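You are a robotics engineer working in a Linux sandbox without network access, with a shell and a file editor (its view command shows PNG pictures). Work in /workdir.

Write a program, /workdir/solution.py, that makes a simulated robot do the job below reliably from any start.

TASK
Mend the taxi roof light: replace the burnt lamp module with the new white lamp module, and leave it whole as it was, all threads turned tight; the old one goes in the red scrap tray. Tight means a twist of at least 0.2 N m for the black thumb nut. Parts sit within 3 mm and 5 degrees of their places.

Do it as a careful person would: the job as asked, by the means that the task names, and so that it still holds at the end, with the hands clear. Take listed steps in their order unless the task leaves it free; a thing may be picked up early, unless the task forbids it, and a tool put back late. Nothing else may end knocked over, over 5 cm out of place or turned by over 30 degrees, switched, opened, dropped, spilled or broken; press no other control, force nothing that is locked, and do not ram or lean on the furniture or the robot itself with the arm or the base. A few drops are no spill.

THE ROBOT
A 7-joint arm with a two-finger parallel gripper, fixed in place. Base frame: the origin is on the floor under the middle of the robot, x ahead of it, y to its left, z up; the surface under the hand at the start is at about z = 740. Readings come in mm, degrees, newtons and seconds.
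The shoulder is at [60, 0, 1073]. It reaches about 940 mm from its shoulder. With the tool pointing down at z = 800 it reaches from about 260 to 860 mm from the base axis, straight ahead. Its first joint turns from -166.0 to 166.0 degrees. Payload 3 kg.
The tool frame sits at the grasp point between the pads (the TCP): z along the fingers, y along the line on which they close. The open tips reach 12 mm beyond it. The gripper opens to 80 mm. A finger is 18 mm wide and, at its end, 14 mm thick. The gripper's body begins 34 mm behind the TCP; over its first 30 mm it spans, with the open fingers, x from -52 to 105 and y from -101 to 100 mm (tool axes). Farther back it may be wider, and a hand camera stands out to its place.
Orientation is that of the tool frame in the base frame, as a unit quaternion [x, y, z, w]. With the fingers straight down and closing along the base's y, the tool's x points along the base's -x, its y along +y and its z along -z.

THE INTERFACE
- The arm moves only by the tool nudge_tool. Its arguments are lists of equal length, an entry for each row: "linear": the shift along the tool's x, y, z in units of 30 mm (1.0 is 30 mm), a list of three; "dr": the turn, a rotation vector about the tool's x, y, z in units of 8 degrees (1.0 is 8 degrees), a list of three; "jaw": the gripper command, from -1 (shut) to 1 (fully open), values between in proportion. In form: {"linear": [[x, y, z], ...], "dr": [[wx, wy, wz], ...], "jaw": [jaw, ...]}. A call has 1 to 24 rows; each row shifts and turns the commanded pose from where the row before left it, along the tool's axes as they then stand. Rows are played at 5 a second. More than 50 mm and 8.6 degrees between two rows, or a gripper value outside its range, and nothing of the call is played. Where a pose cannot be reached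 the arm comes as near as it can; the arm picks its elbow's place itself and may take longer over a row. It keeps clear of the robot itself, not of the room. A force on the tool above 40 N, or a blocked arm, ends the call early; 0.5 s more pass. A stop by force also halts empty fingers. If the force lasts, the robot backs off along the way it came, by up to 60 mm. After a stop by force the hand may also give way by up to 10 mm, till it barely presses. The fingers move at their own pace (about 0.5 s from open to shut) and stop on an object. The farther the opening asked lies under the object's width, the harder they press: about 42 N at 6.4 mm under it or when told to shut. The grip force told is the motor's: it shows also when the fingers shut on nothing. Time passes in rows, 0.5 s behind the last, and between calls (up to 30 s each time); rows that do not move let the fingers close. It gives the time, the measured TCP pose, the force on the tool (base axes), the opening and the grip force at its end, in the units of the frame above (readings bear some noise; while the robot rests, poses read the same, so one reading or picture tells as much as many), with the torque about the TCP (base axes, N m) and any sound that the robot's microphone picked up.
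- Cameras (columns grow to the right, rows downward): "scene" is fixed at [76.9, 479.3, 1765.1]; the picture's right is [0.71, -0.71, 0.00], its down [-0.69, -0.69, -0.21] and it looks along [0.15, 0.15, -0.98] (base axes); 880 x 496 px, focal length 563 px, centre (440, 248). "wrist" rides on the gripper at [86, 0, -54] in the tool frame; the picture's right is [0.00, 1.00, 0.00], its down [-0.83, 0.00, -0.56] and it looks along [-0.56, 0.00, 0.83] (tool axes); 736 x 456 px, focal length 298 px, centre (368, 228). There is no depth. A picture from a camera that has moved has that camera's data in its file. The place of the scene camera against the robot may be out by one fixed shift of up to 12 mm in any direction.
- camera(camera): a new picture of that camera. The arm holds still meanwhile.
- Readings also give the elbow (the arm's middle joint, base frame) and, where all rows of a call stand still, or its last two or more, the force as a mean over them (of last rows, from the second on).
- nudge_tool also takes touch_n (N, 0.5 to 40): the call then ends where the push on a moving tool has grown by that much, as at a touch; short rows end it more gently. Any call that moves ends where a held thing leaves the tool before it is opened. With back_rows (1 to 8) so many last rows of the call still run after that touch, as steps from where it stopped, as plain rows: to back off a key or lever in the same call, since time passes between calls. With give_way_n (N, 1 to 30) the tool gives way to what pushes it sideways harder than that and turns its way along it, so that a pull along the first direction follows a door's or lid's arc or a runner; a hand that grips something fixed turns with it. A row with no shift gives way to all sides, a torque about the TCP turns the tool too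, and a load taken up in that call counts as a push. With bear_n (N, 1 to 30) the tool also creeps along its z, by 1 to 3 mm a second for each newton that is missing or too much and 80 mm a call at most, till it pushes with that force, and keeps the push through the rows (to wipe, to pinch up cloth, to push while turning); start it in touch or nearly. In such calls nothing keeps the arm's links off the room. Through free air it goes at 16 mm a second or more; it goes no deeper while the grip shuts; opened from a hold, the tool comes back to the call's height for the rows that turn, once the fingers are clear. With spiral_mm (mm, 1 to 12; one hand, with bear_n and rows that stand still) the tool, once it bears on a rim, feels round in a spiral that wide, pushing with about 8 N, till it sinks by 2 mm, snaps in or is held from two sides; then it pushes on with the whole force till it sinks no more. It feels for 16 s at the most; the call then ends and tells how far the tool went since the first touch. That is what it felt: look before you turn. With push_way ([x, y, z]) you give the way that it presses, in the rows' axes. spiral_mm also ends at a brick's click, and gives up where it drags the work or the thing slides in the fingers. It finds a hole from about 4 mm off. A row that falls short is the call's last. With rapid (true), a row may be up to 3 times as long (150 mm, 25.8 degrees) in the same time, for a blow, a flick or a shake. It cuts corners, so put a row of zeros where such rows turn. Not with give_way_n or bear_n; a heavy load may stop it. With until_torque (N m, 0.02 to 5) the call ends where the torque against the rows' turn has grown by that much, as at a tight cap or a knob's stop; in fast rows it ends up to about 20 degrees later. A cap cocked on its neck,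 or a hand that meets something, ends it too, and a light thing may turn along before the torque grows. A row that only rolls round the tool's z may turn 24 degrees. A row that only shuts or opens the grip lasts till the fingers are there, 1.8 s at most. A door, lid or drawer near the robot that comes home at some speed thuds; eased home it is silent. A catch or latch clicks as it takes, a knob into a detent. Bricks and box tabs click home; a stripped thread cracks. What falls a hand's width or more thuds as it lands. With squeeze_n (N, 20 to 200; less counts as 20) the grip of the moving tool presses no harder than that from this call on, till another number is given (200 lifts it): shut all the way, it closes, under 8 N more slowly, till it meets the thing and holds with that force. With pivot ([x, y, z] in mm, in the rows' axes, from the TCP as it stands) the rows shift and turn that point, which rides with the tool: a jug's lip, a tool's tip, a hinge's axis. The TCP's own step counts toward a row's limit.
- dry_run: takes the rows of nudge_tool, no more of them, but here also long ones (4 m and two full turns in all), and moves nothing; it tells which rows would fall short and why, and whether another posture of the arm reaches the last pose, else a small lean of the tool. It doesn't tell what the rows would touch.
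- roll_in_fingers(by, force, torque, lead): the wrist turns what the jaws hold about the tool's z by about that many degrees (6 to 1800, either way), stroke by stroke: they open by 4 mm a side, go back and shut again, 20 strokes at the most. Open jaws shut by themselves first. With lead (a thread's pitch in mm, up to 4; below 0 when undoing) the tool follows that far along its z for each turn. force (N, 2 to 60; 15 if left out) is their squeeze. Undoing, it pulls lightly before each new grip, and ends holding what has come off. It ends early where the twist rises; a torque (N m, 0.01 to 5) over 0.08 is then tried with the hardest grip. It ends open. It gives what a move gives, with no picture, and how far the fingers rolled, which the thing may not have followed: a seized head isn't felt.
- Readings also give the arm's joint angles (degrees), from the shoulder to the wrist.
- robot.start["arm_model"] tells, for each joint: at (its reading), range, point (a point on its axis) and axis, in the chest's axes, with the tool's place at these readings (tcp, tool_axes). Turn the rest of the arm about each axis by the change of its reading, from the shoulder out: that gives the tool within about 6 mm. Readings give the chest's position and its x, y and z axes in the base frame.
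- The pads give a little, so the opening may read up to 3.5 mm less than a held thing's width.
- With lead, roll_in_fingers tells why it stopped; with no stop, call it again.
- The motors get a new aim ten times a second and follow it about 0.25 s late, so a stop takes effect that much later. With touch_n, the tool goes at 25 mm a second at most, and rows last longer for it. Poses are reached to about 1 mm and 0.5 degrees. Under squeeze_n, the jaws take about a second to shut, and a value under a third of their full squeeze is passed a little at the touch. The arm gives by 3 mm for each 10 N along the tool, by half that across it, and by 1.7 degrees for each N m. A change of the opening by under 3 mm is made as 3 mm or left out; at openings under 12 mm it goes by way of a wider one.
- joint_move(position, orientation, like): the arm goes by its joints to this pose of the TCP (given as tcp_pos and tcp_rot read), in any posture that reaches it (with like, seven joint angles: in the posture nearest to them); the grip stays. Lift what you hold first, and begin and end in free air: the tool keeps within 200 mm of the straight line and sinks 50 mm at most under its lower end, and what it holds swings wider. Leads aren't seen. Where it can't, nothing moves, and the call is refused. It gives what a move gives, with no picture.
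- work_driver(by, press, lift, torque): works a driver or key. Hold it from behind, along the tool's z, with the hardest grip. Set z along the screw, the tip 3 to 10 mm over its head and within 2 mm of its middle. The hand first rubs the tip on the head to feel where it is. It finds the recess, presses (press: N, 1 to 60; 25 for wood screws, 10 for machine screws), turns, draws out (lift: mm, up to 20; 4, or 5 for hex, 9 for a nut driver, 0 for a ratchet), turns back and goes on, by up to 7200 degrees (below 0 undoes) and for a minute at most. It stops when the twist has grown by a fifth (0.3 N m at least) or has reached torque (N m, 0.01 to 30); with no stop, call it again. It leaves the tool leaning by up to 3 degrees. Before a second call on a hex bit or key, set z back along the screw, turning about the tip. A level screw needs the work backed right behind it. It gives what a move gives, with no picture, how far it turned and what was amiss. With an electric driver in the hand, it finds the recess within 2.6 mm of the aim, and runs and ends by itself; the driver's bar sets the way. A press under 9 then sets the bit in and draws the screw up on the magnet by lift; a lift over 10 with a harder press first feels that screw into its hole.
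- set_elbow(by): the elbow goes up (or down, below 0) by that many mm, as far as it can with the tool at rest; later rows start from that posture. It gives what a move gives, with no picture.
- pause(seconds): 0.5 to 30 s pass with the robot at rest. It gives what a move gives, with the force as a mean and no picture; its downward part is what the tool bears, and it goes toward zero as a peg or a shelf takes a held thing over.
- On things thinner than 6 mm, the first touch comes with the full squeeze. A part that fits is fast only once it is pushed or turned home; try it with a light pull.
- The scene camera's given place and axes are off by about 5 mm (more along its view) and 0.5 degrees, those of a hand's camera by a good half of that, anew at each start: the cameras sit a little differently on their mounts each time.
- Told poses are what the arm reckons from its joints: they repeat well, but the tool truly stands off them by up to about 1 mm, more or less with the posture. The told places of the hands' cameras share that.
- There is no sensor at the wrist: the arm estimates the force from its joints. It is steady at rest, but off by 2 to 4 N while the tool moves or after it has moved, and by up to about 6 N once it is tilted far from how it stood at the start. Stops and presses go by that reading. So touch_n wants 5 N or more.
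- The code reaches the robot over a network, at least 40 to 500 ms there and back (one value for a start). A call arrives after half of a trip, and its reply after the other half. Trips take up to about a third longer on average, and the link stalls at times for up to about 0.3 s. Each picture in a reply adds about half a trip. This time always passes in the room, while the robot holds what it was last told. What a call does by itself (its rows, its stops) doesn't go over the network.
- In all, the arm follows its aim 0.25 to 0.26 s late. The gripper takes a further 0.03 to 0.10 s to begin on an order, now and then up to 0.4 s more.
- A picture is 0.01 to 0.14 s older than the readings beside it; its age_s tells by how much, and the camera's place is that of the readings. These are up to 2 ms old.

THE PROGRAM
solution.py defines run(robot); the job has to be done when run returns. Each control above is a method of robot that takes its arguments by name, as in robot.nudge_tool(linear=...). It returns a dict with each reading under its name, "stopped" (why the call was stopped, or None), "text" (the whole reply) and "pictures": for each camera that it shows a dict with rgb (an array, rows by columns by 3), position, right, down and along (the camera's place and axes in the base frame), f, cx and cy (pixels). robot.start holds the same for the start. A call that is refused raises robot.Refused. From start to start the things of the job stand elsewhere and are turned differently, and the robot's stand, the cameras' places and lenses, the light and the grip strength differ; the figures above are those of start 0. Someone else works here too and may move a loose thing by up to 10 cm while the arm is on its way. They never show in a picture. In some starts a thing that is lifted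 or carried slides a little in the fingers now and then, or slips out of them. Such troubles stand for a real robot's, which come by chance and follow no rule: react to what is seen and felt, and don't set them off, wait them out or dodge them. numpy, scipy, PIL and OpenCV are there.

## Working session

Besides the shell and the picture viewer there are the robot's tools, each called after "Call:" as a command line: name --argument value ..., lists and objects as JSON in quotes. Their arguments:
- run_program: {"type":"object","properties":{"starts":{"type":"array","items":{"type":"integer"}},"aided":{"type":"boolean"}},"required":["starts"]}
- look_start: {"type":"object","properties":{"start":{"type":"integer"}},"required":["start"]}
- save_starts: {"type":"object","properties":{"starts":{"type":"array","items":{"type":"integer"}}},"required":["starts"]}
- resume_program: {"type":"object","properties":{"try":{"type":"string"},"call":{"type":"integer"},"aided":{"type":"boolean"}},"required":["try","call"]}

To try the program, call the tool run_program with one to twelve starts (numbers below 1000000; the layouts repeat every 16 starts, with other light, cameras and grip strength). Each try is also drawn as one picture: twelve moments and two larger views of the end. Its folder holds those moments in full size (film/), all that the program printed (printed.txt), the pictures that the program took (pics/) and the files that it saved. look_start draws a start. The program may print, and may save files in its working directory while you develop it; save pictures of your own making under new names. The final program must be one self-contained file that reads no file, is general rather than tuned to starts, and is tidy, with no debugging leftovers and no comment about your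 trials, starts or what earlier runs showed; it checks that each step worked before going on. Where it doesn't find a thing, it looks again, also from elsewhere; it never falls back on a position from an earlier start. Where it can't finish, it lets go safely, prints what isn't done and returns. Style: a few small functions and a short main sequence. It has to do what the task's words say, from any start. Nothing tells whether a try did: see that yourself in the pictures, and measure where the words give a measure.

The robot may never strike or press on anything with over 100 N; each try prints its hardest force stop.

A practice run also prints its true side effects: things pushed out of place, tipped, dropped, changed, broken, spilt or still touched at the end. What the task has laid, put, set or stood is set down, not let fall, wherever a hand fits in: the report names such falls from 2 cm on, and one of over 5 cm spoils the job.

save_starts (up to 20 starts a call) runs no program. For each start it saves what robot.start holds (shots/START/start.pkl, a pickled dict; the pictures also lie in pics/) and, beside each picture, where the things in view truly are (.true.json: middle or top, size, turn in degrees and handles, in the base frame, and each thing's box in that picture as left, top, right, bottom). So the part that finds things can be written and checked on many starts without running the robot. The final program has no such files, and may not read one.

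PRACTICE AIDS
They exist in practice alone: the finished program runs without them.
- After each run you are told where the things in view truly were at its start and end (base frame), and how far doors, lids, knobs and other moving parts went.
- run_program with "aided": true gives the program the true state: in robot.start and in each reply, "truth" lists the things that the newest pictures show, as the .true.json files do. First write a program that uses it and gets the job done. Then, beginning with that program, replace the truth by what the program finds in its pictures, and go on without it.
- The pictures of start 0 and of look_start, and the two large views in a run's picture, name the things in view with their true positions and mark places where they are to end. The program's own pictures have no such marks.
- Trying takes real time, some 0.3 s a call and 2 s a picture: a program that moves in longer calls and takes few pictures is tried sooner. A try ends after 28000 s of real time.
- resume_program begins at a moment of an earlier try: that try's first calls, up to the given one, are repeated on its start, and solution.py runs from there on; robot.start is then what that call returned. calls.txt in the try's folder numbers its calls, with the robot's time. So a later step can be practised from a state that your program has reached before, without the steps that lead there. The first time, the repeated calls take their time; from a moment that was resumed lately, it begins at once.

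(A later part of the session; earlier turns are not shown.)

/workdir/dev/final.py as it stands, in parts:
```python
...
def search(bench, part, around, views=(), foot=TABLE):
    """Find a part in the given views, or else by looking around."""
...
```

```bash
cd /workdir; for s in 33 35; do d=$(ls -d */022*$s* | head -1); echo == $d; grep -n "stand_up" -A14 $d/log.txt | cut -c1-260 | head -40; done; cat dev/vt.py dev/b3.py
```

```text
== runs/022_start33
44: 110  262.9   stand_up thumb nut
45- 114  276.1    confirm thumb nut
46- 114  276.1     fit thumb nut 0.32 d [ 0.03  0.48 -0.38 -0.08  0.    0.  ] v [114] truth-est [-0.1  0.2 -1.2] 17.4 tilt 180
47: 114  276.1    !! stand_up Trouble('the thumb nut is no longer where it was') w 42.0
48- 114  276.1  let_go
49- 116  278.9  recover
50- 116  278.9   find_fallen thumb nut
51- 132  313.1    FALLEN thumb nut [ 83. 844. 749.] tilt 172 truth (array([ 0., -1., -1.]), 180)
52: 132  313.1   stand_up thumb nut
53- 134  322.9      * nudge_tool {'out of reach, approached as far as the arm can': 'row 7 (row 7: the arm is stretched; short by 4.0 mm and 7.0 degrees)'} [80.3, 803.0, 864.9] F [-2.1, -0.7, -0.6] w 42.0
54: 134  322.9    !! stand_up Trouble('the arm was stopped on its way') w 42.0
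55- 134  322.9  let_go
56- 136  325.6  recover
57- 136  325.6   find_fallen thumb nut
58- 153  363.4    FALLEN thumb nut [ 83. 844. 748.] tilt 171 truth (array([ 0., -1., -0.]), 180)
59: 153  363.4   stand_up thumb nut
60- 157  377.0    confirm thumb nut
61- 157  377.0     fit thumb nut 0.40 d [ 0.19  0.32 -0.74  1.2   0.   -0.  ] v [157] truth-est [-0.2 -0.4 -1.2] 16.4 tilt 180
62- 160  380.9    shut thumb nut 26.50
63- 161  382.4     = shut  [82.8, 840.6, 755.0] F [-2.1, -0.6, -1.5] w 26.0 39.3 cpu0
64- 161  382.4    lift thumb nut
65- 162  383.9     = lift  [82.7, 840.2, 779.5] F [-1.9, -1.9, -1.7] w 26.0 40.2 cpu0
66- 162  383.9    park thumb nut [  0.    -2.54  20.21  -0.     0.   112.  ]
67- 162  383.9     free_spot thumb nut  [  0.    -2.54  20.21  -0.     0.   112.  ]
68- 162  383.9      = free_spot [ 30.   750.   740.   112.08   0.     0.  ] [82.7, 840.2, 779.5] F [-1.9, -1.9, -1.7] w 26.0 40.2 cpu10
69- 163  397.2       * nudge_tool {'stopped': 'stopped in row 12: the force on the tool passed its limit at 53 N (the readings are from after the stop); the commanded pose is now the measured one'} [43.2, 771.0, 805.8] F [-1.7, 0.4, 3.9] w 26.0
70- 163  397.2     !! park Trouble('the arm was stopped on its way') w 26.0
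71- 163  397.2  let_go
72- 164  397.9     * nudge_tool {'stopped': 'stopped in row 1: the force on the tool passed its limit at 48 N (the readings are from after the stop); the commanded pose is now the measured one'} [46.2, 771.5, 803.3] F [-2.6, 0.2, -0.1] w 26.0
73- 164  397.9   park thumb nut
== runs/022_start35
58: 149  318.4   stand_up thumb nut
59- 153  329.0    confirm thumb nut
60- 153  329.0     fit thumb nut 0.63 d [0.17 0.11 0.97 0.47 0.   0.  ] v [153] 
61- 159  335.4    shut thumb nut 26.50
62- 160  336.3     = shut  [228.6, 804.8, 755.8] F [-1.7, -0.5, 0.0] w 26.1 40.2 cpu0
63- 160  336.3    lift thumb nut
64- 161  337.9     = lift  [229.1, 804.5, 781.7] F [-3.1, 1.4, -0.7] w 26.1 39.6 cpu0
65- 161  337.9    park thumb nut [ -0.   -10.34  22.89  -0.     0.   134.  ]
66- 161  337.9     free_spot thumb nut  [ -0.   -10.34  22.89  -0.     0.   134.  ]
67- 161  337.9      = free_spot [  45.    750.    740.   -110.32    0.      0.  ] [229.1, 804.5, 781.7] F [-3.1, 1.4, -0.7] w 26.1 39.6 cpu13
68- 164  356.3     lower thumb nut [  35.31  753.59  762.89 -110.32   -0.    134.  ]
69- 165  357.6        * nudge_tool {'stopped': "stopped in row 4: the force on the tool changed by as much as was asked; the commanded pose now lies on the row's line, as far along as the tool got"} [32.1, 753.2, 785.1] F [-0.4, -5.2, 1.6] w 26.1
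70- 165  357.6      = lower 24.15 [32.1, 753.2, 785.1] F [-0.4, -5.2, 1.6] w 26.1 39.5 cpu0
71- 165  357.6     release thumb nut [  35.31  753.59  762.89 -110.32   -0.    134.  ] 
72- 170  367.1     !! park Trouble('the thumb nut met something on its way down') w 40.2
--
77: 189  409.9   stand_up thumb nut
78- 191  419.0      * nudge_tool {'out of reach, approached as far as the arm can': 'row 6 (row 6: the arm is stretched; short by 2.0 mm and 4.0 degrees)'} [68.9, 795.4, 865.1] F [-1.7, 0.1, -0.4] w 42.9
79: 191  419.0    !! stand_up Trouble('the arm was stopped on its way') w 42.9
80- 191  419.0  let_go
81- 193  421.9  recover
82- 193  421.9   find_fallen thumb nut
83- 210  459.2    FALLEN thumb nut [ 71. 832. 749.] tilt 172 truth (array([-0., -0., -1.]), 180)
84: 210  459.2   stand_up thumb nut
85- 215  475.2    confirm thumb nut
86- 215  475.2     fit thumb nut 0.49 d [-0.99  0.51 -1.28  0.52  0.   -0.  ] v [215] truth-est [ 0.7  0.4 -2.4] 15.9 tilt 180
87- 221  481.6    shut thumb nut 26.50
88- 222  482.4       * nudge_tool {'stopped': 'stopped in row 1: the force on the tool passed its limit at 58 N (the readings are from after the stop); the commanded pose is now the measured one'} [70.1, 828.7, 756.2] F [-1.0, 0.7, 3.2] w 26.9
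89- 222  482.4     = shut  [70.1, 828.7, 756.2] F [-1.0, 0.7, 3.2] w 26.9 39.7 cpu0
90- 222  482.4    lift thumb nut
91- 223  484.0     = lift  [69.7, 829.2, 780.2] F [-0.7, -0.4, -3.0] w 26.9 39.9 cpu0
92- 223  484.0    park thumb nut [  2.82  -2.05  20.85  81.28  48.6  124.5 ]
93- 223  484.0     free_spot thumb nut  [  2.82  -2.05  20.85  81.28  48.6  124.5 ]
94- 223  484.0      = free_spot [ 60.   750.   740.   140.34   0.     0.  ] [69.7, 829.2, 780.2] F [-0.7, -0.4, -3.0] w 26.9 39.9 cpu12
95- 224  502.5       * nudge_tool {'out of reach, approached as far as the arm can': 'row 19 (row 19: joint 5 at its end (1 is at the shoulder); short by 2.0 mm and 4.0 degrees)'} [60.3, 777.5, 789.5] F [-8.2, -7.5, 20.2] w 26.9
96- 224  502.5     !! park Trouble('the arm was stopped on its way') w 26.9
97- 224  502.5  let_go
98- 225  504.1   park thumb nut
import sys,pickle,glob,time
np.set_printoptions(precision=2,suppress=True,linewidth=200)
def draw(view,items,size=(480,360),pad=12):
    P=[]
    for part,at in items:
        _,pts,n,e,f,_=match_edges(view,part,{p:(p.shape,a) for p,a in items},2); px=view.project(pts); P.append((px,f&(np.linalg.norm(px-e,axis=1)<1)))
    allp=np.vstack([p[0] for p in P])
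    if len(allp)==0: allp=np.array([[0,0],[736,456]])
    lo=allp.min(0)-pad; hi=allp.max(0)+pad; s=min(size[0]/(hi-lo)[0],size[1]/(hi-lo)[1]); o=np.array(size)/2-s*(lo+hi)/2
    im=cv2.warpAffine(view.image[:,:,::-1].clip(0,255).astype(np.uint8),np.array([[s,0,o[0]],[0,s,o[1]]]),size,flags=cv2.INTER_CUBIC)
    for px,ok in P:
        for p,k in zip(px*s+o,ok): cv2.circle(im,(int(p[0]*8),int(p[1]*8)),8,(0,255,0) if k else (255,0,255),-1,cv2.LINE_AA,3)
    return im
def sheet(ims,cols,f='/workdir/dev/m.png'):
    ims=list(ims)
    while len(ims)%cols: ims.append(ims[0]*0)
    cv2.imwrite(f,np.vstack([np.hstack(ims[k:k+cols]) for k in range(0,len(ims),cols)]))
def six(T): return np.r_[T[:3,3],Rotation.from_matrix(T[:3,:3]).as_euler('ZYX',degrees=True)]
def data(s):
    D=pickle.load(open(glob.glob(f'/workdir/runs/01[12]_start{s}/D.pkl')[0],'rb'))
    return D,{t['name']:t for d in D for t in d['truth'] if 'centre' in t}
import json
from PIL import Image
class FakeRobot:
    start={'tcp_pos':[0,0,1000],'tcp_rot':[0,1,0,0],'gripper_width':80}
class Run:
    def __init__(s,n,st):
        s.dir=f'/workdir/runs/{n:03d}_start{st}'; s.V,s.F=pickle.load(open(s.dir+'/views.pkl','rb'))
        s.files=sorted((f for f in glob.glob(s.dir+'/pics/*.png') if not f.split('/')[-1].startswith('000')),key=lambda f:int(f.split('/')[-1].split('_')[0]))
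        s.b=Bench(FakeRobot)
    def picture(s,k):
        f=s.files[s.V[k]['pic']-1]; j=json.load(open(f[:-3]+'json')); j['rgb']=np.array(Image.open(f).convert('RGB')); return j
    def view(s,k,mount=None):
        d=s.V[k]; b=s.b; sc={}; nuts=list(b.nuts)
        for n,at in d['screens']:
            if n in (-1,1): sc[n]=FINGERS[n],at
            else:
                p=nuts.pop(0) if n=='thumb nut' else next(p for p in (b.base,b.hood,b.new,b.old,b.tray) if p.name==n); sc[p]=p.shape,at; p.put(at)
        v=View(s.picture(k),np.eye(4),sc); v.camera=d['cam'] if mount is None else v.told@mount; v.k=k; v.tool=d['tool']; v.truth=d['truth']; return v
    def part(s,name): return next(p for p in (s.b.base,s.b.hood,s.b.new,s.b.old,s.b.tray,*s.b.nuts) if p.name==name)
import os
def mount_of(R):
    f=R.dir+'/M.npy'
    if not os.path.exists(f):
        ks=R.F[1][3]+R.F[2][3]; b=R.b; views=[R.view(k,np.eye(4)) for k in ks]; at=views[0].screens[b.base][1]; b.base.put(at)
        for p in b.light[1:]: p.put(b.seat(p),b.base)
        fit(b.base,at,views,LYING,(24,16,10,6,4,3,2,2),b.light[1:],(3,3,4,.4,.4,.4)); np.save(f,relative(views[0].told,views[0].camera))
    return np.load(f)
R=Run(int(sys.argv[1]),int(sys.argv[2])); F=[f for f in R.F if f[1].startswith('fallen')]
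for i in map(int,sys.argv[3:]):
    n,name,g,ks=F[i]; b=R.b; vs=[R.view(k) for k in ks]
    part=R.part(name[7:]) if 'nut' not in name else min(b.nuts,key=lambda n:apart(n.at,g)[0])
    part.put(g); it=iter(vs); b.view_from=lambda t:next(it); b.arm.jaws=lambda o:0
    class T:
        def gaps_at(s,p): return [np.ones(len(p))]
    b.table=T(); t0=time.time()
    try: find_fallen(b,part)
    except Trouble as e: print(e)
    print(name,apply(part.at,part.shape.middle),six(part.at)[3:],[(t['centre'],t['tilt']) for t in vs[-1].truth if name.split()[-1] in t['name']],time.time()-t0, fit(part,part.at,vs[3:],(1,1,1,1,1,1))[1])
```

```bash
cd /workdir; d=runs/022_start44; grep -n "refit_hood" -A75 $d/log.txt | cut -c1-230 | head -120; cat $d/printed.txt | head -20
```

```text
317: 654 1520.3  refit_hood
318- 654 1520.3   measure light's base
319- 659 1526.8     fit light's base 0.96 d [0.1  0.11 0.   0.02 0.   0.  ] v [657, 659] truth-est [-0.7 -1.   9. ] 0.0 tilt 0
320- 659 1526.8   pick hood
321- 659 1526.8    measure hood -48.29
322- 664 1533.6      fit hood 0.99 d [0.15 0.18 0.   0.03 0.   0.  ] v [661, 664] truth-est [-0.4 -0.2  0. ] 0.3 tilt 0
323- 668 1538.3    confirm hood
324- 668 1538.3     fit hood 1.00 d [-0.95 -0.07  0.07 -0.03  0.    0.  ] v [668] truth-est [ 0.3 -0.9 -0.1] 0.3 tilt 0
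325- 674 1546.9    shut hood 46
326- 675 1548.8     = shut  [255.3, 450.8, 791.1] F [-0.9, -0.7, -2.0] w 45.9 37.9 cpu0
327- 675 1548.8    lift hood
328- 676 1550.7     = lift  [255.8, 450.6, 815.9] F [-0.7, 1.9, -3.8] w 45.9 37.7 cpu0
329- 676 1550.7   insert hood
330- 679 1557.2    DROP hood [226.9  646.7  833.5  -21.43   0.11 179.98]
331- 682 1561.9      * nudge_tool {'heard': 'pop'} [227.1, 647.6, 835.0] F [-0.5, 2.2, 1.8] w 41.8
332- 683 1563.2      * nudge_tool {'heard': 'snap'} [223.0, 666.4, 835.9] F [-0.7, -9.7, 7.9] w 41.1
333- 685 1564.4    check_hold hood 
334- 685 1564.4      fit hood 0.08 d [-0.    0.99 -1.71  0.26 -2.83 -0.  ] v [685] truth-est [  2.9  -3.1 -20. ] -6.9 tilt 4
335- 685 1564.4      fit hood 0.26 d [-0.    2.26 -5.15 -0.45 -5.94 -0.  ] v [685] truth-est [  4.3  -4.9 -13.4] -6.2 tilt 4
336- 685 1564.4      fit hood 0.19 d [-0.    1.96 -2.51 -0.39 -5.75  0.  ] v [685] truth-est [  4.3  -4.5 -12.1] -6.3 tilt 4
337- 685 1564.4      fit hood 0.18 d [ 0.   -0.75  1.15 -0.08 -0.68 -0.  ] v [685] truth-est [  2.2  -1.1 -27. ] -6.6 tilt 4
338- 685 1564.4      fit hood 0.18 d [-0.    2.26 -4.38 -0.3  -4.33  0.  ] v [685] truth-est [  7.2  -5.8 -17.3] -6.4 tilt 4
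339- 685 1564.4      fit hood 0.11 d [ 0.    1.83 -2.77 -0.05 -3.44 -0.  ] v [685] truth-est [ -0.8  -2.7 -19. ] -6.6 tilt 4
340- 685 1564.4      fit hood 0.16 d [ 0.    0.28  0.02 -0.38 -2.03  0.  ] v [685] truth-est [  8.4  -4.2 -18. ] -6.4 tilt 4
341- 685 1564.4      fit hood 0.20 d [ 0.    1.96 -0.43 -0.28  1.66 -0.  ] v [685] truth-est [  5.7  -5.  -14. ] -6.4 tilt 4
342- 685 1564.4      fit hood 0.16 d [ 0.    0.26  0.15  0.32 -0.6  -0.  ] v [685] truth-est [  7.7  -3.9 -25.3] -7.1 tilt 4
343- 685 1564.4      fit hood 0.08 d [-0.   -0.13 -1.83 -0.26  0.02 -0.  ] v [685] truth-est [ 10.9  -4.5 -19.4] -6.5 tilt 4
344- 685 1564.4      fit hood 0.16 d [ 0.    0.22 -2.05 -0.19 -2.59 -0.  ] v [685] truth-est [  4.6  -2.8 -18.9] -6.6 tilt 4
345- 685 1564.4      fit hood 0.24 d [  0.     2.2   -4.73  -0.35 -16.25   0.  ] v [685] truth-est [  5.3  -5.2 -13.9] -6.4 tilt 4
346- 685 1564.4      fit hood 0.19 d [ 0.   -0.55 -6.74 -0.11  5.99 -0.  ] v [685] truth-est [-6.3  1.7 -6.8] -6.4 tilt 4
347- 685 1564.4      fit hood 0.09 d [ 0.   -0.54  5.85  0.12  3.4   0.  ] v [685] truth-est [ -6.9   1.7 -30.6] -6.7 tilt 4
348- 685 1564.4      fit hood 0.20 d [  0.     2.1   -8.91  -0.25 -16.05   0.  ] v [685] truth-est [  9.7  -6.5 -12.8] -6.5 tilt 4
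349- 685 1564.4      fit hood 0.21 d [  0.     2.37  -5.95  -0.37 -16.05   0.  ] v [685] truth-est [  1.5  -4.1 -15.7] -6.3 tilt 4
350- 685 1564.4     = check_hold False [223.0, 670.2, 836.9] F [-2.7, -12.0, 10.8] w 41.5 36.9 cpu1
351- 685 1564.4    !! insert Trouble('the hood sits badly in the fingers') w 41.5
352- 685 1564.4  let_go
353- 686 1567.5   park hood
354- 686 1567.5    free_spot hood  [0. 0. 0. 0. 0. 0.]
355- 686 1567.5     = free_spot [210.   585.   740.   -16.73   0.     0.  ] [222.6, 671.4, 855.7] F [-2.5, -4.6, -2.2] w 41.1 34.5 cpu0
356- 687 1570.1      * nudge_tool {'heard': 'pop'} [209.7, 586.3, 856.8] F [-1.1, 2.3, -2.2] w 40.1
357- 689 1572.0    check_hold hood 
358- 689 1572.0      fit hood 0.22 d [ 0.   -0.85  5.12 -0.09  2.35 -0.  ] v [689] truth-est [  3.5   0.  -27. ] -2.2 tilt 0
359- 689 1572.0      fit hood 0.24 d [ 0.    0.17 -8.13  0.11 -3.84  0.  ] v [689] truth-est [  6.8  -2.1 -10.7] -2.4 tilt 0
360- 689 1572.0      fit hood 0.81 d [  0.     1.6  -10.25  -0.8   -3.54  -0.  ] v [689] truth-est [ 6.3 -3.5 -4.6] -1.5 tilt 0
361- 689 1572.0      fit hood 0.16 d [-0.   -0.6  -0.69  0.04 -2.79  0.  ] v [689] truth-est [  6.4  -1.1 -25.2] -2.3 tilt 0
362- 689 1572.0      fit hood 0.18 d [ 0.   -0.84  5.56  0.02  3.21  0.  ] v [689] truth-est [  6.8  -1.  -27.4] -2.3 tilt 0
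363- 689 1572.0      fit hood 0.19 d [-0.   -0.38  4.58 -0.09  3.51 -0.  ] v [689] truth-est [ -1.2   0.9 -26.4] -2.2 tilt 0
364- 689 1572.0      fit hood 0.28 d [ 0.    1.6  -2.85 -0.68 -1.57  0.  ] v [689] truth-est [ 10.4  -4.7 -15.4] -1.5 tilt 0
365- 689 1572.0      fit hood 0.27 d [ 0.    2.36 -0.47 -0.38 -0.6   0.  ] v [689] truth-est [ 10.   -5.4 -13.9] -1.8 tilt 0
366- 689 1572.0      fit hood 0.25 d [-0.    0.19  1.1  -0.02  0.67  0.  ] v [689] truth-est [ 10.2  -3.1 -26.5] -2.2 tilt 0
367- 689 1572.0      fit hood 0.18 d [ 0.   -0.25 -2.45  0.4  -1.24  0.  ] v [689] truth-est [ 14.7  -4.  -18.8] -2.6 tilt 0
368- 689 1572.0      fit hood 0.24 d [-0.   -0.45 -1.69  0.11 -1.45  0.  ] v [689] truth-est [  7.3  -1.6 -19.5] -2.3 tilt 0
369- 689 1572.0      fit hood 0.81 d [ -0.     1.5  -14.49  -0.86 -13.42  -0.  ] v [689] truth-est [ 8.6 -4.2 -4.6] -1.4 tilt 0
370- 689 1572.0      fit hood 0.98 d [ -0.    -0.16 -15.29  -1.78 -10.24  -0.  ] v [689] truth-est [ 7.3 -2.2  0.2] -0.5 tilt 0
371- 689 1572.0     = check_hold True [210.0, 586.6, 813.0] F [-0.8, -0.8, 3.5] w 40.1 30.3 cpu1
372- 689 1572.0    lower hood [210.   585.   740.   -16.73   0.     0.  ]
373- 694 1579.4     = lower -0.05 [212.4, 584.8, 813.1] F [-0.9, -0.2, 2.5] w 39.8 37.0 cpu0
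374- 694 1579.4    release hood [210.   585.   740.   -16.73   0.     0.  ] 
375: 696 1582.7  refit_hood
376- 696 1582.7   measure light's base
377- 701 1588.7     fit light's base 0.94 d [0.13 3.5  0.   1.46 0.   0.  ] v [699, 701] truth-est [-1.  -0.3  9. ] -0.4 tilt 0
378- 701 1588.7   pick hood
379- 701 1588.7    measure hood -16.73
380- 706 1595.7      fit hood 0.99 d [ 8.06  0.47  0.   -0.17  0.    0.  ] v [704, 706] truth-est [ 0.1 -0.1  0. ] -0.1 tilt 0
381- 710 1600.5    confirm hood
382- 710 1600.5     fit hood 1.00 d [-0.67 -0.07  0.15  0.13  0.    0.  ] v [710] truth-est [ 0.8 -0.3 -0.2] -0.2 tilt 0
383- 712 1604.6    shut hood 46
384- 713 1606.4     = shut  [217.8, 583.3, 791.1] F [-1.7, 0.5, 0.1] w 45.9 38.3 cpu0
385- 713 1606.4    lift hood
386- 714 1608.3     = lift  [218.4, 582.7, 815.5] F [-1.0, 0.4, -2.6] w 45.9 37.9 cpu0
387- 714 1608.3   insert hood
388- 717 1611.9    check_hold hood 
389- 717 1611.9      fit hood 1.00 d [ 0.    0.35  0.05  0.1  -0.03  0.  ] v [717] truth-est [-1.   0.  -0.1] -0.2 tilt 0
390- 717 1611.9     = check_hold True [224.9, 673.8, 836.1] F [-1.3, -2.1, -1.7] w 45.9 38.6 cpu0
391- 717 1611.9    lower hood [224.95 673.27 754.   -16.58   0.     0.  ] 18
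392- 722 1620.3       * nudge_tool {'stopped': "stopped in row 11: the force on the tool changed by as much as was asked; the commanded pose now lies on the row's line, as far along as the tool got"} [221.8, 673.2, 819.2] F [-3.4,
393- 722 1620.3     = lower 14.15 [221.8, 673.2, 819.2] F [-3.4, 1.6, 0.6] w 45.9 37.7 cpu0
394- 724 1621.5    check_hold hood 
395- 724 1621.5      fit hood 0.99 d [ 0.   -0.07 -0.69 -0.19 -5.13 -0.  ] v [724] truth-est [ 2.2 -1.5  0.3] -0.2 tilt 5
396- 724 1621.5     = check_hold True [223.8, 672.5, 833.6] F [-3.6, 0.8, -3.9] w 45.9 37.1 cpu0
397- 724 1621.5    lower hood [224.95 673.27 754.   -16.58   0.     0.  ] 18
398- 729 1629.1       * nudge_tool {'stopped': "stopped in row 7: the force on the tool changed by as much as was asked; the commanded pose now lies on the row's line, as far along as the tool got"} [228.7, 672.3, 824.7] F [1.0, -
399- 729 1629.1     = lower 19.17 [228.7, 672.3, 824.7] F [1.0, -1.0, 0.0] w 45.9 38.1 cpu0
400- 729 1629.1    lower hood [225.38 674.71 754.   -16.58   0.     0.  ] 18
401- 734 1636.1       * nudge_tool {'stopped': "stopped in row 8: the force on the tool changed by as much as was asked; the commanded pose now lies on the row's line, as far along as the tool got"} [229.0, 673.3, 824.8] F [0.7, -
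402- 734 1636.1     = lower 19.27 [229.0, 673.3, 824.8] F [0.7, -0.1, 1.7] w 45.9 37.2 cpu0
403- 734 1636.1    lower hood [223.51 673.7  754.   -16.58   0.     0.  ] 18
404- 739 1644.0       * nudge_tool {'stopped': "stopped in row 12: the force on the tool changed by as much as was asked; the commanded pose now lies on the row's line, as far along as the tool got"} [225.0, 672.2, 819.3] F [-3.7,
405- 739 1644.0     = lower 13.77 [225.0, 672.2, 819.3] F [-3.7, 0.5, 1.0] w 45.9 37.9 cpu0
406- 739 1644.0    lower hood [224.52 671.83 754.   -16.58   0.     0.  ] 18
407- 744 1652.5       * nudge_tool {'stopped': "stopped in row 14: the force on the tool changed by as much as was asked; the commanded pose now lies on the row's line, as far along as the tool got"} [228.7, 670.5, 819.1] F [-5.6,
408- 744 1652.5     = lower 13.57 [228.7, 670.5, 819.1] F [-5.6, -0.4, 1.8] w 45.9 37.4 cpu0
409- 744 1652.5    lower hood [226.39 672.84 754.   -16.58   0.     0.  ] 18
410- 749 1660.4       * nudge_tool {'stopped': "stopped in row 11: the force on the tool changed by as much as was asked; the commanded pose now lies on the row's line, as far along as the tool got"} [230.7, 670.8, 820.5] F [-2.3,
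411- 749 1660.4     = lower 14.97 [230.7, 670.8, 820.5] F [-2.3, -2.8, 0.4] w 45.6 37.8 cpu0
412- 752 1662.8    check_hold hood 
413- 752 1662.8      fit hood 1.00 d [ 0.    0.09 -1.17  0.13 -4.4   0.  ] v [752] truth-est [ 5.5 -1.9  0.6] -0.2 tilt 5
414- 752 1662.8     = check_hold True [230.3, 672.5, 835.2] F [-0.2, 0.1, -2.5] w 45.6 37.1 cpu0
415- 752 1662.8    lower hood [227.59 674.7  754.   -16.58   0.     0.  ] 18
416- 757 1670.7       * nudge_tool {'stopped': "stopped in row 8: the force on the tool changed by as much as was asked; the commanded pose now lies on the row's line, as far along as the tool got"} [235.0, 671.4, 825.2] F [-0.5, 
417- 757 1670.7     = lower 19.00 [235.0, 671.4, 825.2] F [-0.5, 1.0, 0.1] w 45.6 37.8 cpu0
418- 757 1670.7    lower hood [225.81 676.15 754.   -16.58   0.     0.  ] 18
419- 762 1677.8       * nudge_tool {'stopped': "stopped in row 7: the force on the tool changed by as much as was asked; the commanded pose now lies on the row's line, as far along as the tool got"} [234.0, 673.8, 826.9] F [1.3, 1
420- 762 1677.8     = lower 20.70 [234.0, 673.8, 826.9] F [1.3, 1.2, 0.7] w 45.6 37.2 cpu0
421- 762 1677.8    lower hood [223.52 675.91 754.   -16.58   0.     0.  ] 18
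422- 767 1684.8       * nudge_tool {'stopped': "stopped in row 7: the force on the tool changed by as much as was asked; the commanded pose now lies on the row's line, as far along as the tool got"} [231.4, 673.4, 826.7] F [-0.9, 
423- 767 1684.8     = lower 20.50 [231.4, 673.4, 826.7] F [-0.9, 0.0, 1.2] w 45.6 37.0 cpu0
424- 767 1684.8    lower hood [222.08 674.13 754.   -16.58   0.     0.  ] 18
425- 772 1691.8       * nudge_tool {'stopped': "stopped in row 7: the force on the tool changed by as much as was asked; the commanded pose now lies on the row's line, as far along as the tool got"} [230.3, 671.9, 826.4] F [1.1, -
426- 772 1691.8     = lower 20.20 [230.3, 671.9, 826.4] F [1.1, -0.6, 2.3] w 45.6 37.4 cpu0
427- 772 1691.8    lower hood [222.31 671.84 754.   -16.58   0.     0.  ] 18
428- 777 1698.5       * nudge_tool {'stopped': "stopped in row 6: the force on the tool changed by as much as was asked; the commanded pose now lies on the row's line, as far along as the tool got"} [230.7, 669.9, 826.4] F [-0.9, 
429- 777 1698.5     = lower 20.20 [230.7, 669.9, 826.4] F [-0.9, 1.1, 1.3] w 45.6 37.3 cpu0
430- 777 1698.5    lower hood [224.09 670.39 754.   -16.58   0.     0.  ] 18
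431- 782 1705.2       * nudge_tool {'stopped': "stopped in row 7: the force on the tool changed by as much as was asked; the commanded pose now lies on the row's line, as far along as the tool got"} [232.8, 668.3, 826.1] F [0.7, 0
432- 782 1705.2     = lower 19.90 [232.8, 668.3, 826.1] F [0.7, 0.3, -0.8] w 45.6 36.8 cpu0
433- 782 1705.2    lower hood [226.38 670.63 754.   -16.58   0.     0.  ] 18
434- 787 1713.0       * nudge_tool {'stopped': "stopped in row 11: the force on the tool changed by as much as was asked; the commanded pose now lies on the row's line, as far along as the tool got"} [232.9, 669.0, 819.6] F [-3.0,
435- 787 1713.0     = lower 13.40 [232.9, 669.0, 819.6] F [-3.0, 2.2, 2.2] w 45.6 37.7 cpu0
436- 787 1713.0    lower hood [227.83 672.41 754.   -16.58   0.     0.  ] 18
remove_nut: the thumb nut slipped out of the fingers
scrap_burnt: the burnt module slipped out of the fingers
scrap_burnt: the fallen burnt module is nowhere to be seen
scrap_burnt: the fallen burnt module is nowhere to be seen
fit_new: the new module slipped out of the fingers
fit_new: the new module is no longer where it was
fit_new: the new module slipped out of the fingers
refit_hood: the hood sits badly in the fingers
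refit_hood: the hood did not go into its place
refit_hood: the hood did not go into its place
refit_hood: the hood did not go into its place
refit_hood: the hood did not go into its place
refit_hood: the hood did not go into its place
refit_hood: the hood did not go into its place
refit_hood: the hood did not go into its place
Not done: refit hood, refit nut, refit nut, return light, withdraw
```

```bash
cd /workdir; for d in runs/01[3-9]_* runs/02[0-2]_*; do if [ -f $d/log.txt ]; then n=$(grep -c -E "left the|leaves|slipped out|could not be lifted" $d/log.txt); k=$(grep -c DROP $d/log.txt); echo "$d slips=$n drops=$k"; fi; done 2>/dev/null | awk '{print}' | column -c 200; grep -h -B6 -A3 -E "left the" runs/01[3-8]_*/log.txt | cut -c1-250 | head -80
```

```text
 172  432.0      fit thumb nut 0.32 d [ 3.5  -0.67  5.89  3.71 16.88  0.  ] v [172] truth-est [ -6.    6.8 -16.7] -3.0 tilt 7
 172  432.0      fit thumb nut 0.24 d [ 11.84   0.79   7.75  14.51 -10.72   0.  ] v [172] truth-est [ -8.6  10.8 -29. ] -13.3 tilt 7
 172  432.0      fit thumb nut 0.31 d [ 14.01   0.27   8.9   -5.99 -15.35  -0.  ] v [172] truth-est [ -7.8   8.5 -25.7] 6.7 tilt 7
 172  432.0      fit thumb nut 0.24 d [ 0.97 -0.62 -0.65 13.54 -9.75  0.  ] v [172] truth-est [ -4.2   3.9 -18.6] -12.4 tilt 7
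 172  432.0     = check_hold False [314.3, 389.8, 779.9] F [-0.8, -1.2, 0.7] w 26.5 0.1 cpu1
 172  432.0    lower thumb nut [315.   390.   740.   -66.93   0.     0.  ]
 173  433.7       * nudge_tool {'stopped': 'stopped in row 1: the held thing left the tool; the commanded pose is now the measured one'} [313.8, 389.6, 778.8] F [-0.3, 0.5, 1.7] w 0.0
 173  433.7     !! lower Trouble('the thumb nut met something on its way down')
 173  433.7  let_go
 175  436.3  remove_nut thumb nut
--
 426  842.8     fit hood 1.00 d [-0.53 -0.19  0.22  0.02  0.    0.  ] v [426] truth-est [ 0.4 -1.1 -0.2] -0.3 tilt 0
 428  846.9    shut hood 46
 429  848.6     = shut  [224.9, 600.4, 790.9] F [1.8, 0.2, -0.7] w 45.9 41.8 cpu0
 429  848.6    lift hood
 430  850.6     = lift  [225.1, 599.7, 825.7] F [2.5, -0.8, -1.6] w 45.9 41.5 cpu0
 430  850.6   insert hood
 432  853.4      * nudge_tool {'stopped': 'stopped in row 5: the held thing left the tool; the commanded pose is now the measured one'} [319.0, 572.3, 844.3] F [0.5, 0.4, -0.3] w 0.0
 432  853.4    !! insert Trouble('the arm was stopped on its way')
 432  853.4  let_go
 434  856.5  cpu 30.414312389
--
 329  595.0     fit hood 1.00 d [-1.41  0.35  0.05 -0.07  0.    0.  ] v [329] truth-est [-0.5 -1.6 -0.1] -0.2 tilt 0
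 335  601.0    shut hood 46
 336  602.5     = shut  [540.6, 225.0, 792.0] F [-3.1, -1.1, 1.1] w 45.5 43.9 cpu0
 336  602.5    lift hood
 337  604.7     = lift  [540.1, 225.2, 826.4] F [-2.8, 0.9, -0.4] w 38.6 41.8 cpu0
 337  604.7   insert hood
 339  607.8      * nudge_tool {'stopped': 'stopped in row 6: the held thing left the tool; the commanded pose is now the measured one'} [688.1, 230.9, 854.2] F [-0.4, 0.2, 0.9] w 0.0
 339  607.8    !! insert Trouble('the arm was stopped on its way')
 339  607.8  let_go
 341  610.3  refit_hood
--
 319  565.8     fit hood 1.00 d [-0.21 -0.02 -0.43 -0.07  0.    0.  ] v [319] truth-est [-0.3 -0.1  0.4] -0.3 tilt 0
 325  571.8    shut hood 46
 326  573.2     = shut  [345.7, 615.1, 790.8] F [1.2, 1.6, 0.5] w 46.0 44.3 cpu0
 326  573.2    lift hood
 327  575.0     = lift  [345.9, 614.1, 826.2] F [0.1, -0.4, -1.1] w 46.0 44.1 cpu0
 327  575.0   insert hood
 329  577.5      * nudge_tool {'stopped': 'stopped in row 5: the held thing left the tool; the commanded pose is now the measured one'} [230.0, 614.2, 846.1] F [0.7, 1.2, -0.6] w 0.0
 329  577.5    !! insert Trouble('the arm was stopped on its way')
 329  577.5  let_go
 331  580.0  refit_hood
--
 201  466.3    = shut  [220.7, 589.2, 804.5] F [-1.3, 0.3, -0.5] w 46.0 43.8 cpu0
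 201  466.3   lift hood
 202  468.0    = lift  [220.7, 589.6, 829.6] F [-0.7, -0.5, -3.2] w 46.0 43.6 cpu0
 202  468.0   park hood
 202  468.0    free_spot hood  [0. 0. 0. 0. 0. 0.]
 202  468.0     = free_spot [240.   450.   740.     4.26   0.     0.  ] [220.7, 589.6, 829.6] F [-0.7, -0.5, -3.2] w 46.0 43.6 cpu4
 204  473.9      * nudge_tool {'stopped': 'stopped in row 1: the held thing left the tool; the commanded pose is now the measured one'} [221.1, 589.2, 838.3] F [-0.7, 0.4, 0.2] w 0.0
 204  473.9    !! park Trouble('the hood slipped out of the fingers')
 204  473.9  let_go
 206  476.6  recover
--
 200  440.1    = shut  [203.2, 613.3, 805.2] F [-1.3, 1.1, -0.5] w 46.0 43.7 cpu0
 200  440.1   lift hood
 201  441.7    = lift  [202.8, 613.2, 830.2] F [-0.3, 2.6, -3.9] w 46.0 44.2 cpu0
 201  441.7   park hood
 201  441.7    free_spot hood  [0. 0. 0. 0. 0. 0.]
 201  441.7     = free_spot [345.   615.   740.   -84.51   0.     0.  ] [202.8, 613.2, 830.2] F [-0.3, 2.6, -3.9] w 46.0 44.2 cpu3
 203  447.2      * nudge_tool {'stopped': 'stopped in row 5: the held thing left the tool; the commanded pose is now the measured one'} [264.4, 614.9, 835.3] F [1.3, 1.6, -1.4] w 0.0
 203  447.2    !! park Trouble('the hood slipped out of the fingers')
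 203  447.2  let_go
 205  449.7  recover
--
 324  743.6     = shut  [415.0, 459.0, 784.3] F [0.0, 1.0, -0.1] w 69.4 42.6 cpu0
 324  743.6    lift hood
 325  745.1     = lift  [414.1, 459.1, 808.9] F [0.8, 1.4, -3.7] w 69.4 42.5 cpu0
 325  745.1    park hood [  0.    10.29  22.06   0.     0.   -50.  ]
 325  745.1     free_spot hood  [  0.    10.29  22.06   0.     0.   -50.  ]
 325  745.1      = free_spot [390.  450.  740.  -73.6   0.    0. ] [414.1, 459.1, 808.9] F [0.8, 1.4, -3.7] w 69.4 42.5 cpu16
 326  761.9       * nudge_tool {'stopped': 'stopped in row 3: the held thing left the tool; the commanded pose is now the measured one'} [414.5, 459.1, 841.0] F [0.6, 0.3, -3.0] w 19.9
 326  761.9     !! park Trouble('the arm was stopped on its way')
 326  761.9  let_go
 327  763.4   !! let_go Trouble('the hood slipped out of the fingers')bash: column: command not found
```

```bash
cd /workdir; cat > dev/g1.py <<'E'
import glob,re
for f in sorted(glob.glob('/workdir/runs/0[12]?_*/log.txt')):
    L=open(f).read().split('\n')
    for i,l in enumerate(L):
        if '= check_hold' in l:
            j=i-1; fits=[]
            while ' fit ' in L[j]:
                m=re.search(r'fit (.*?) (\d\.\d\d) d \[(.*?)\]',L[j]); 
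                if m: fits.append((float(m[2]),m[1],[float(x) for x in m[3].split()]))
                j-=1
            if fits:
                q,n,d=max(fits)
                if max(map(abs,d[:3]))>2.5 or abs(d[4])>3 or q<.65: print(f.split('/')[3],l.split()[0],n,q,d,'| prev:',L[j-1].split()[2:4])
E
python3 dev/g1.py | grep -v "^022" | head -70
```

```text
014_start0 196 hood 0.56 [0.0, 0.27, -0.36, 0.08, -0.01, 0.0] | prev: ['=', 'free_spot']
014_start1 193 hood 0.57 [-0.0, 0.59, -1.76, 0.55, -0.64, 0.0] | prev: ['=', 'free_spot']
014_start1 230 burnt module 0.87 [0.32, -0.48, -3.27, -0.09, 0.11, -0.0] | prev: ['fit', 'scrap']
014_start11 150 thumb nut 0.69 [0.3, -0.03, 1.04, 2.77, 5.13, 0.0] | prev: ['=', 'free_spot']
014_start13 416 new module 0.76 [0.6, -0.37, 0.14, -0.08, 3.77, -0.0] | prev: ['fit', "light's"]
014_start3 320 new module 0.87 [3.15, -1.22, -0.42, -0.12, 0.23, -0.0] | prev: ['=', 'free_spot']
014_start3 391 hood 1.0 [-0.0, -0.46, -0.4, -0.03, 3.35, -0.0] | prev: ['=', 'free_spot']
014_start8 269 new module 0.28 [-0.12, 0.74, -0.46, 0.26, -0.85, 0.0] | prev: ['fit', "light's"]
014_start8 273 new module 0.3 [-1.55, 0.43, -0.75, 0.19, 6.1, -0.0] | prev: ['=', 'free_spot']
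017_start35 107 thumb nut 0.8 [4.93, -0.33, -0.43, 1.49, -11.35, 0.0] | prev: ['=', 'free_spot']
017_start35 172 thumb nut 0.44 [-0.29, 0.73, 2.73, 11.98, 7.55, -0.0] | prev: ['=', 'free_spot']
017_start35 199 hood 0.99 [0.0, -0.23, -3.98, 0.22, 0.06, -0.0] | prev: ['=', 'free_spot']
017_start35 261 new module 0.88 [4.32, -0.78, 0.14, 0.04, 0.06, 0.0] | prev: ['=', 'free_spot']
017_start36 309 new module 0.99 [4.54, 0.94, 0.72, 0.72, -0.07, 0.0] | prev: ['=', 'free_spot']
017_start37 109 thumb nut 0.88 [-0.17, 0.09, 2.82, -13.7, 0.66, 0.0] | prev: ['=', 'free_spot']
017_start37 239 burnt module 0.88 [3.85, 0.33, 0.46, -0.03, 0.09, -0.0] | prev: ['fit', 'scrap']
017_start39 115 thumb nut 0.9 [0.08, -0.22, -4.22, 14.87, 0.03, 0.0] | prev: ['=', 'free_spot']
017_start41 109 thumb nut 0.89 [-0.26, 0.23, 3.05, -13.73, 0.72, 0.0] | prev: ['=', 'free_spot']
017_start41 268 new module 0.88 [0.89, 0.03, 3.06, 0.03, 0.16, 0.0] | prev: ['=', 'free_spot']
017_start42 239 burnt module 0.89 [-0.01, -0.25, -3.71, 0.1, 0.33, -0.0] | prev: ['fit', 'scrap']
017_start44 219 burnt module 0.84 [3.14, -0.23, 0.64, 0.05, -9.39, -0.0] | prev: ['fit', 'scrap']
017_start45 336 hood 1.0 [0.0, 0.06, -4.65, 0.02, -0.0, 0.0] | prev: ['=', 'free_spot']
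017_start45 441 hood 0.98 [0.0, -0.31, -13.49, 0.23, -10.01, 0.0] | prev: ['=', 'free_spot']
017_start46 108 thumb nut 0.84 [0.58, -0.47, -2.62, -12.57, 0.07, 0.0] | prev: ['=', 'free_spot']
017_start46 173 thumb nut 0.84 [1.7, -0.34, 3.73, 7.35, 10.4, 0.0] | prev: ['=', 'free_spot']
017_start46 239 burnt module 0.87 [3.15, -0.49, -0.07, -0.05, 0.53, 0.0] | prev: ['fit', 'scrap']
017_start47 94 thumb nut 0.88 [-1.26, 0.7, 2.94, -14.9, -0.02, 0.0] | prev: ['=', 'free_spot']
017_start47 159 thumb nut 0.9 [-1.18, -0.42, 2.42, -10.39, -9.39, 0.0] | prev: ['=', 'free_spot']
017_start47 224 burnt module 0.82 [3.07, 0.39, 0.02, -0.05, 0.35, 0.0] | prev: ['fit', 'scrap']
017_start48 240 burnt module 0.86 [4.07, -0.33, 0.13, 0.07, 0.23, 0.0] | prev: ['fit', 'scrap']
018_start35 107 thumb nut 0.89 [2.25, 0.28, 0.38, 9.53, -8.77, 0.0] | prev: ['=', 'free_spot']
018_start35 204 hood 0.99 [0.0, -0.48, -2.71, 0.2, -0.08, 0.0] | prev: ['=', 'free_spot']
018_start35 240 burnt module 0.87 [3.87, -0.59, 0.16, 0.02, 0.34, 0.0] | prev: ['fit', 'scrap']
018_start35 359 thumb nut 0.89 [2.73, -0.08, -0.65, 0.16, 0.74, 0.0] | prev: ['fit', "light's"]
018_start38 323 new module 0.99 [0.05, -0.08, 3.74, -0.05, -0.16, 0.0] | prev: ['fit', "light's"]
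018_start40 173 thumb nut 0.84 [3.42, -0.05, 0.53, 11.94, -8.34, 0.0] | prev: ['=', 'free_spot']
018_start40 241 burnt module 0.9 [-0.0, 0.05, -2.9, 0.01, -0.07, 0.0] | prev: ['fit', 'scrap']
018_start40 336 thumb nut 0.89 [-4.09, 0.82, -0.09, -0.34, 0.57, -0.0] | prev: ['fit', "light's"]
018_start41 204 thumb nut 0.86 [-3.5, 0.12, 0.4, 3.76, 0.15, 0.0] | prev: ['=', 'free_spot']
018_start41 393 thumb nut 0.89 [-0.92, 1.36, 3.26, -0.26, 0.46, -0.0] | prev: ['fit', "light's"]
018_start41 573 thumb nut 0.84 [0.8, 0.06, 3.3, 0.46, 10.51, 0.0] | prev: ['fit', "light's"]
018_start43 86 thumb nut 0.78 [3.04, 0.28, -0.8, -2.13, 1.03, 0.0] | prev: ['=', 'free_spot']
018_start43 151 thumb nut 0.91 [2.41, -0.11, 4.13, 1.78, 9.75, 0.0] | prev: ['=', 'free_spot']
018_start43 221 burnt module 0.88 [3.23, -0.51, 0.46, -0.03, -9.62, -0.0] | prev: ['fit', 'scrap']
018_start43 277 new module 0.99 [0.06, 0.05, 3.46, -0.0, 0.15, 0.0] | prev: ['fit', "light's"]
018_start43 339 thumb nut 0.85 [-4.29, -0.14, 0.51, 0.08, 0.34, -0.0] | prev: ['fit', "light's"]
018_start47 227 burnt module 0.8 [-0.43, 0.36, -3.68, 0.03, 0.08, 0.0] | prev: ['fit', 'scrap']
018_start47 351 thumb nut 0.85 [-3.74, 0.88, 0.3, 0.14, 10.19, 0.0] | prev: ['fit', "light's"]
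018_start47 492 thumb nut 0.85 [-0.42, 0.58, -4.12, -0.76, 0.52, 0.0] | prev: ['fit', "light's"]
018_start48 173 thumb nut 0.91 [0.82, 1.02, 3.2, -3.52, 10.18, -0.0] | prev: ['=', 'free_spot']
018_start49 217 burnt module 0.86 [3.36, -0.4, 0.18, -0.13, 0.21, 0.0] | prev: ['fit', 'scrap']
018_start49 308 new module 0.92 [-3.23, 1.58, 0.73, 0.04, 10.51, -0.0] | prev: ['fit', "light's"]
018_start49 512 thumb nut 0.91 [-0.28, 0.68, -3.38, 0.07, 0.72, 0.0] | prev: ['fit', "light's"]
018_start49 519 thumb nut 0.89 [0.05, 0.46, -4.0, -0.25, -0.16, 0.0] | prev: ['fit', "light's"]
018_start50 183 hood 1.0 [0.0, -0.86, -3.43, 0.13, 0.07, -0.0] | prev: ['=', 'free_spot']
018_start50 311 hood 1.0 [-0.0, -0.53, -3.77, 0.03, 0.01, 0.0] | prev: ['insert', 'hood']
018_start52 105 thumb nut 0.91 [-4.34, -0.46, -0.11, 13.43, -0.2, -0.0] | prev: ['=', 'free_spot']
018_start52 365 thumb nut 0.85 [3.71, -0.09, -0.28, -0.5, 10.56, -0.0] | prev: ['fit', "light's"]
018_start52 532 thumb nut 0.89 [0.44, -0.02, -4.31, 0.89, -9.15, 0.0] | prev: ['fit', "light's"]
018_start53 335 new module 0.99 [0.33, 0.07, 2.8, 0.11, -0.52, 0.0] | prev: ['fit', "light's"]
018_start53 412 new module 1.0 [0.57, -0.17, 3.34, -0.01, -0.0, 0.0] | prev: ['fit', "light's"]
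018_start53 446 new module 1.0 [-0.08, -0.37, 3.11, 0.06, -0.25, 0.0] | prev: ['fit', "light's"]
018_start53 523 new module 1.0 [-1.09, 0.07, 3.1, -0.05, -0.01, -0.0] | prev: ['fit', "light's"]
018_start53 557 new module 1.0 [-0.58, -0.77, 2.94, -0.09, -0.2, -0.0] | prev: ['fit', "light's"]
018_start53 634 new module 0.99 [0.06, 0.54, 2.84, -0.08, -0.21, 0.0] | prev: ['fit', "light's"]
018_start53 745 new module 1.0 [-0.12, 0.71, 2.66, 0.08, -0.17, 0.0] | prev: ['fit', "light's"]
018_start58 104 thumb nut 0.89 [-4.44, 0.15, 0.2, 5.13, 0.26, 0.0] | prev: ['=', 'free_spot']
018_start58 169 thumb nut 0.87 [-3.05, 0.02, 1.34, -2.24, 9.4, 0.0] | prev: ['=', 'free_spot']
018_start58 425 thumb nut 0.8 [-0.52, -0.07, -3.65, 0.59, 0.62, 0.0] | prev: ['fit', "light's"]
018_start58 553 thumb nut 0.87 [-4.47, 0.04, 0.13, 0.47, 0.69, -0.0] | prev: ['fit', "light's"]
```

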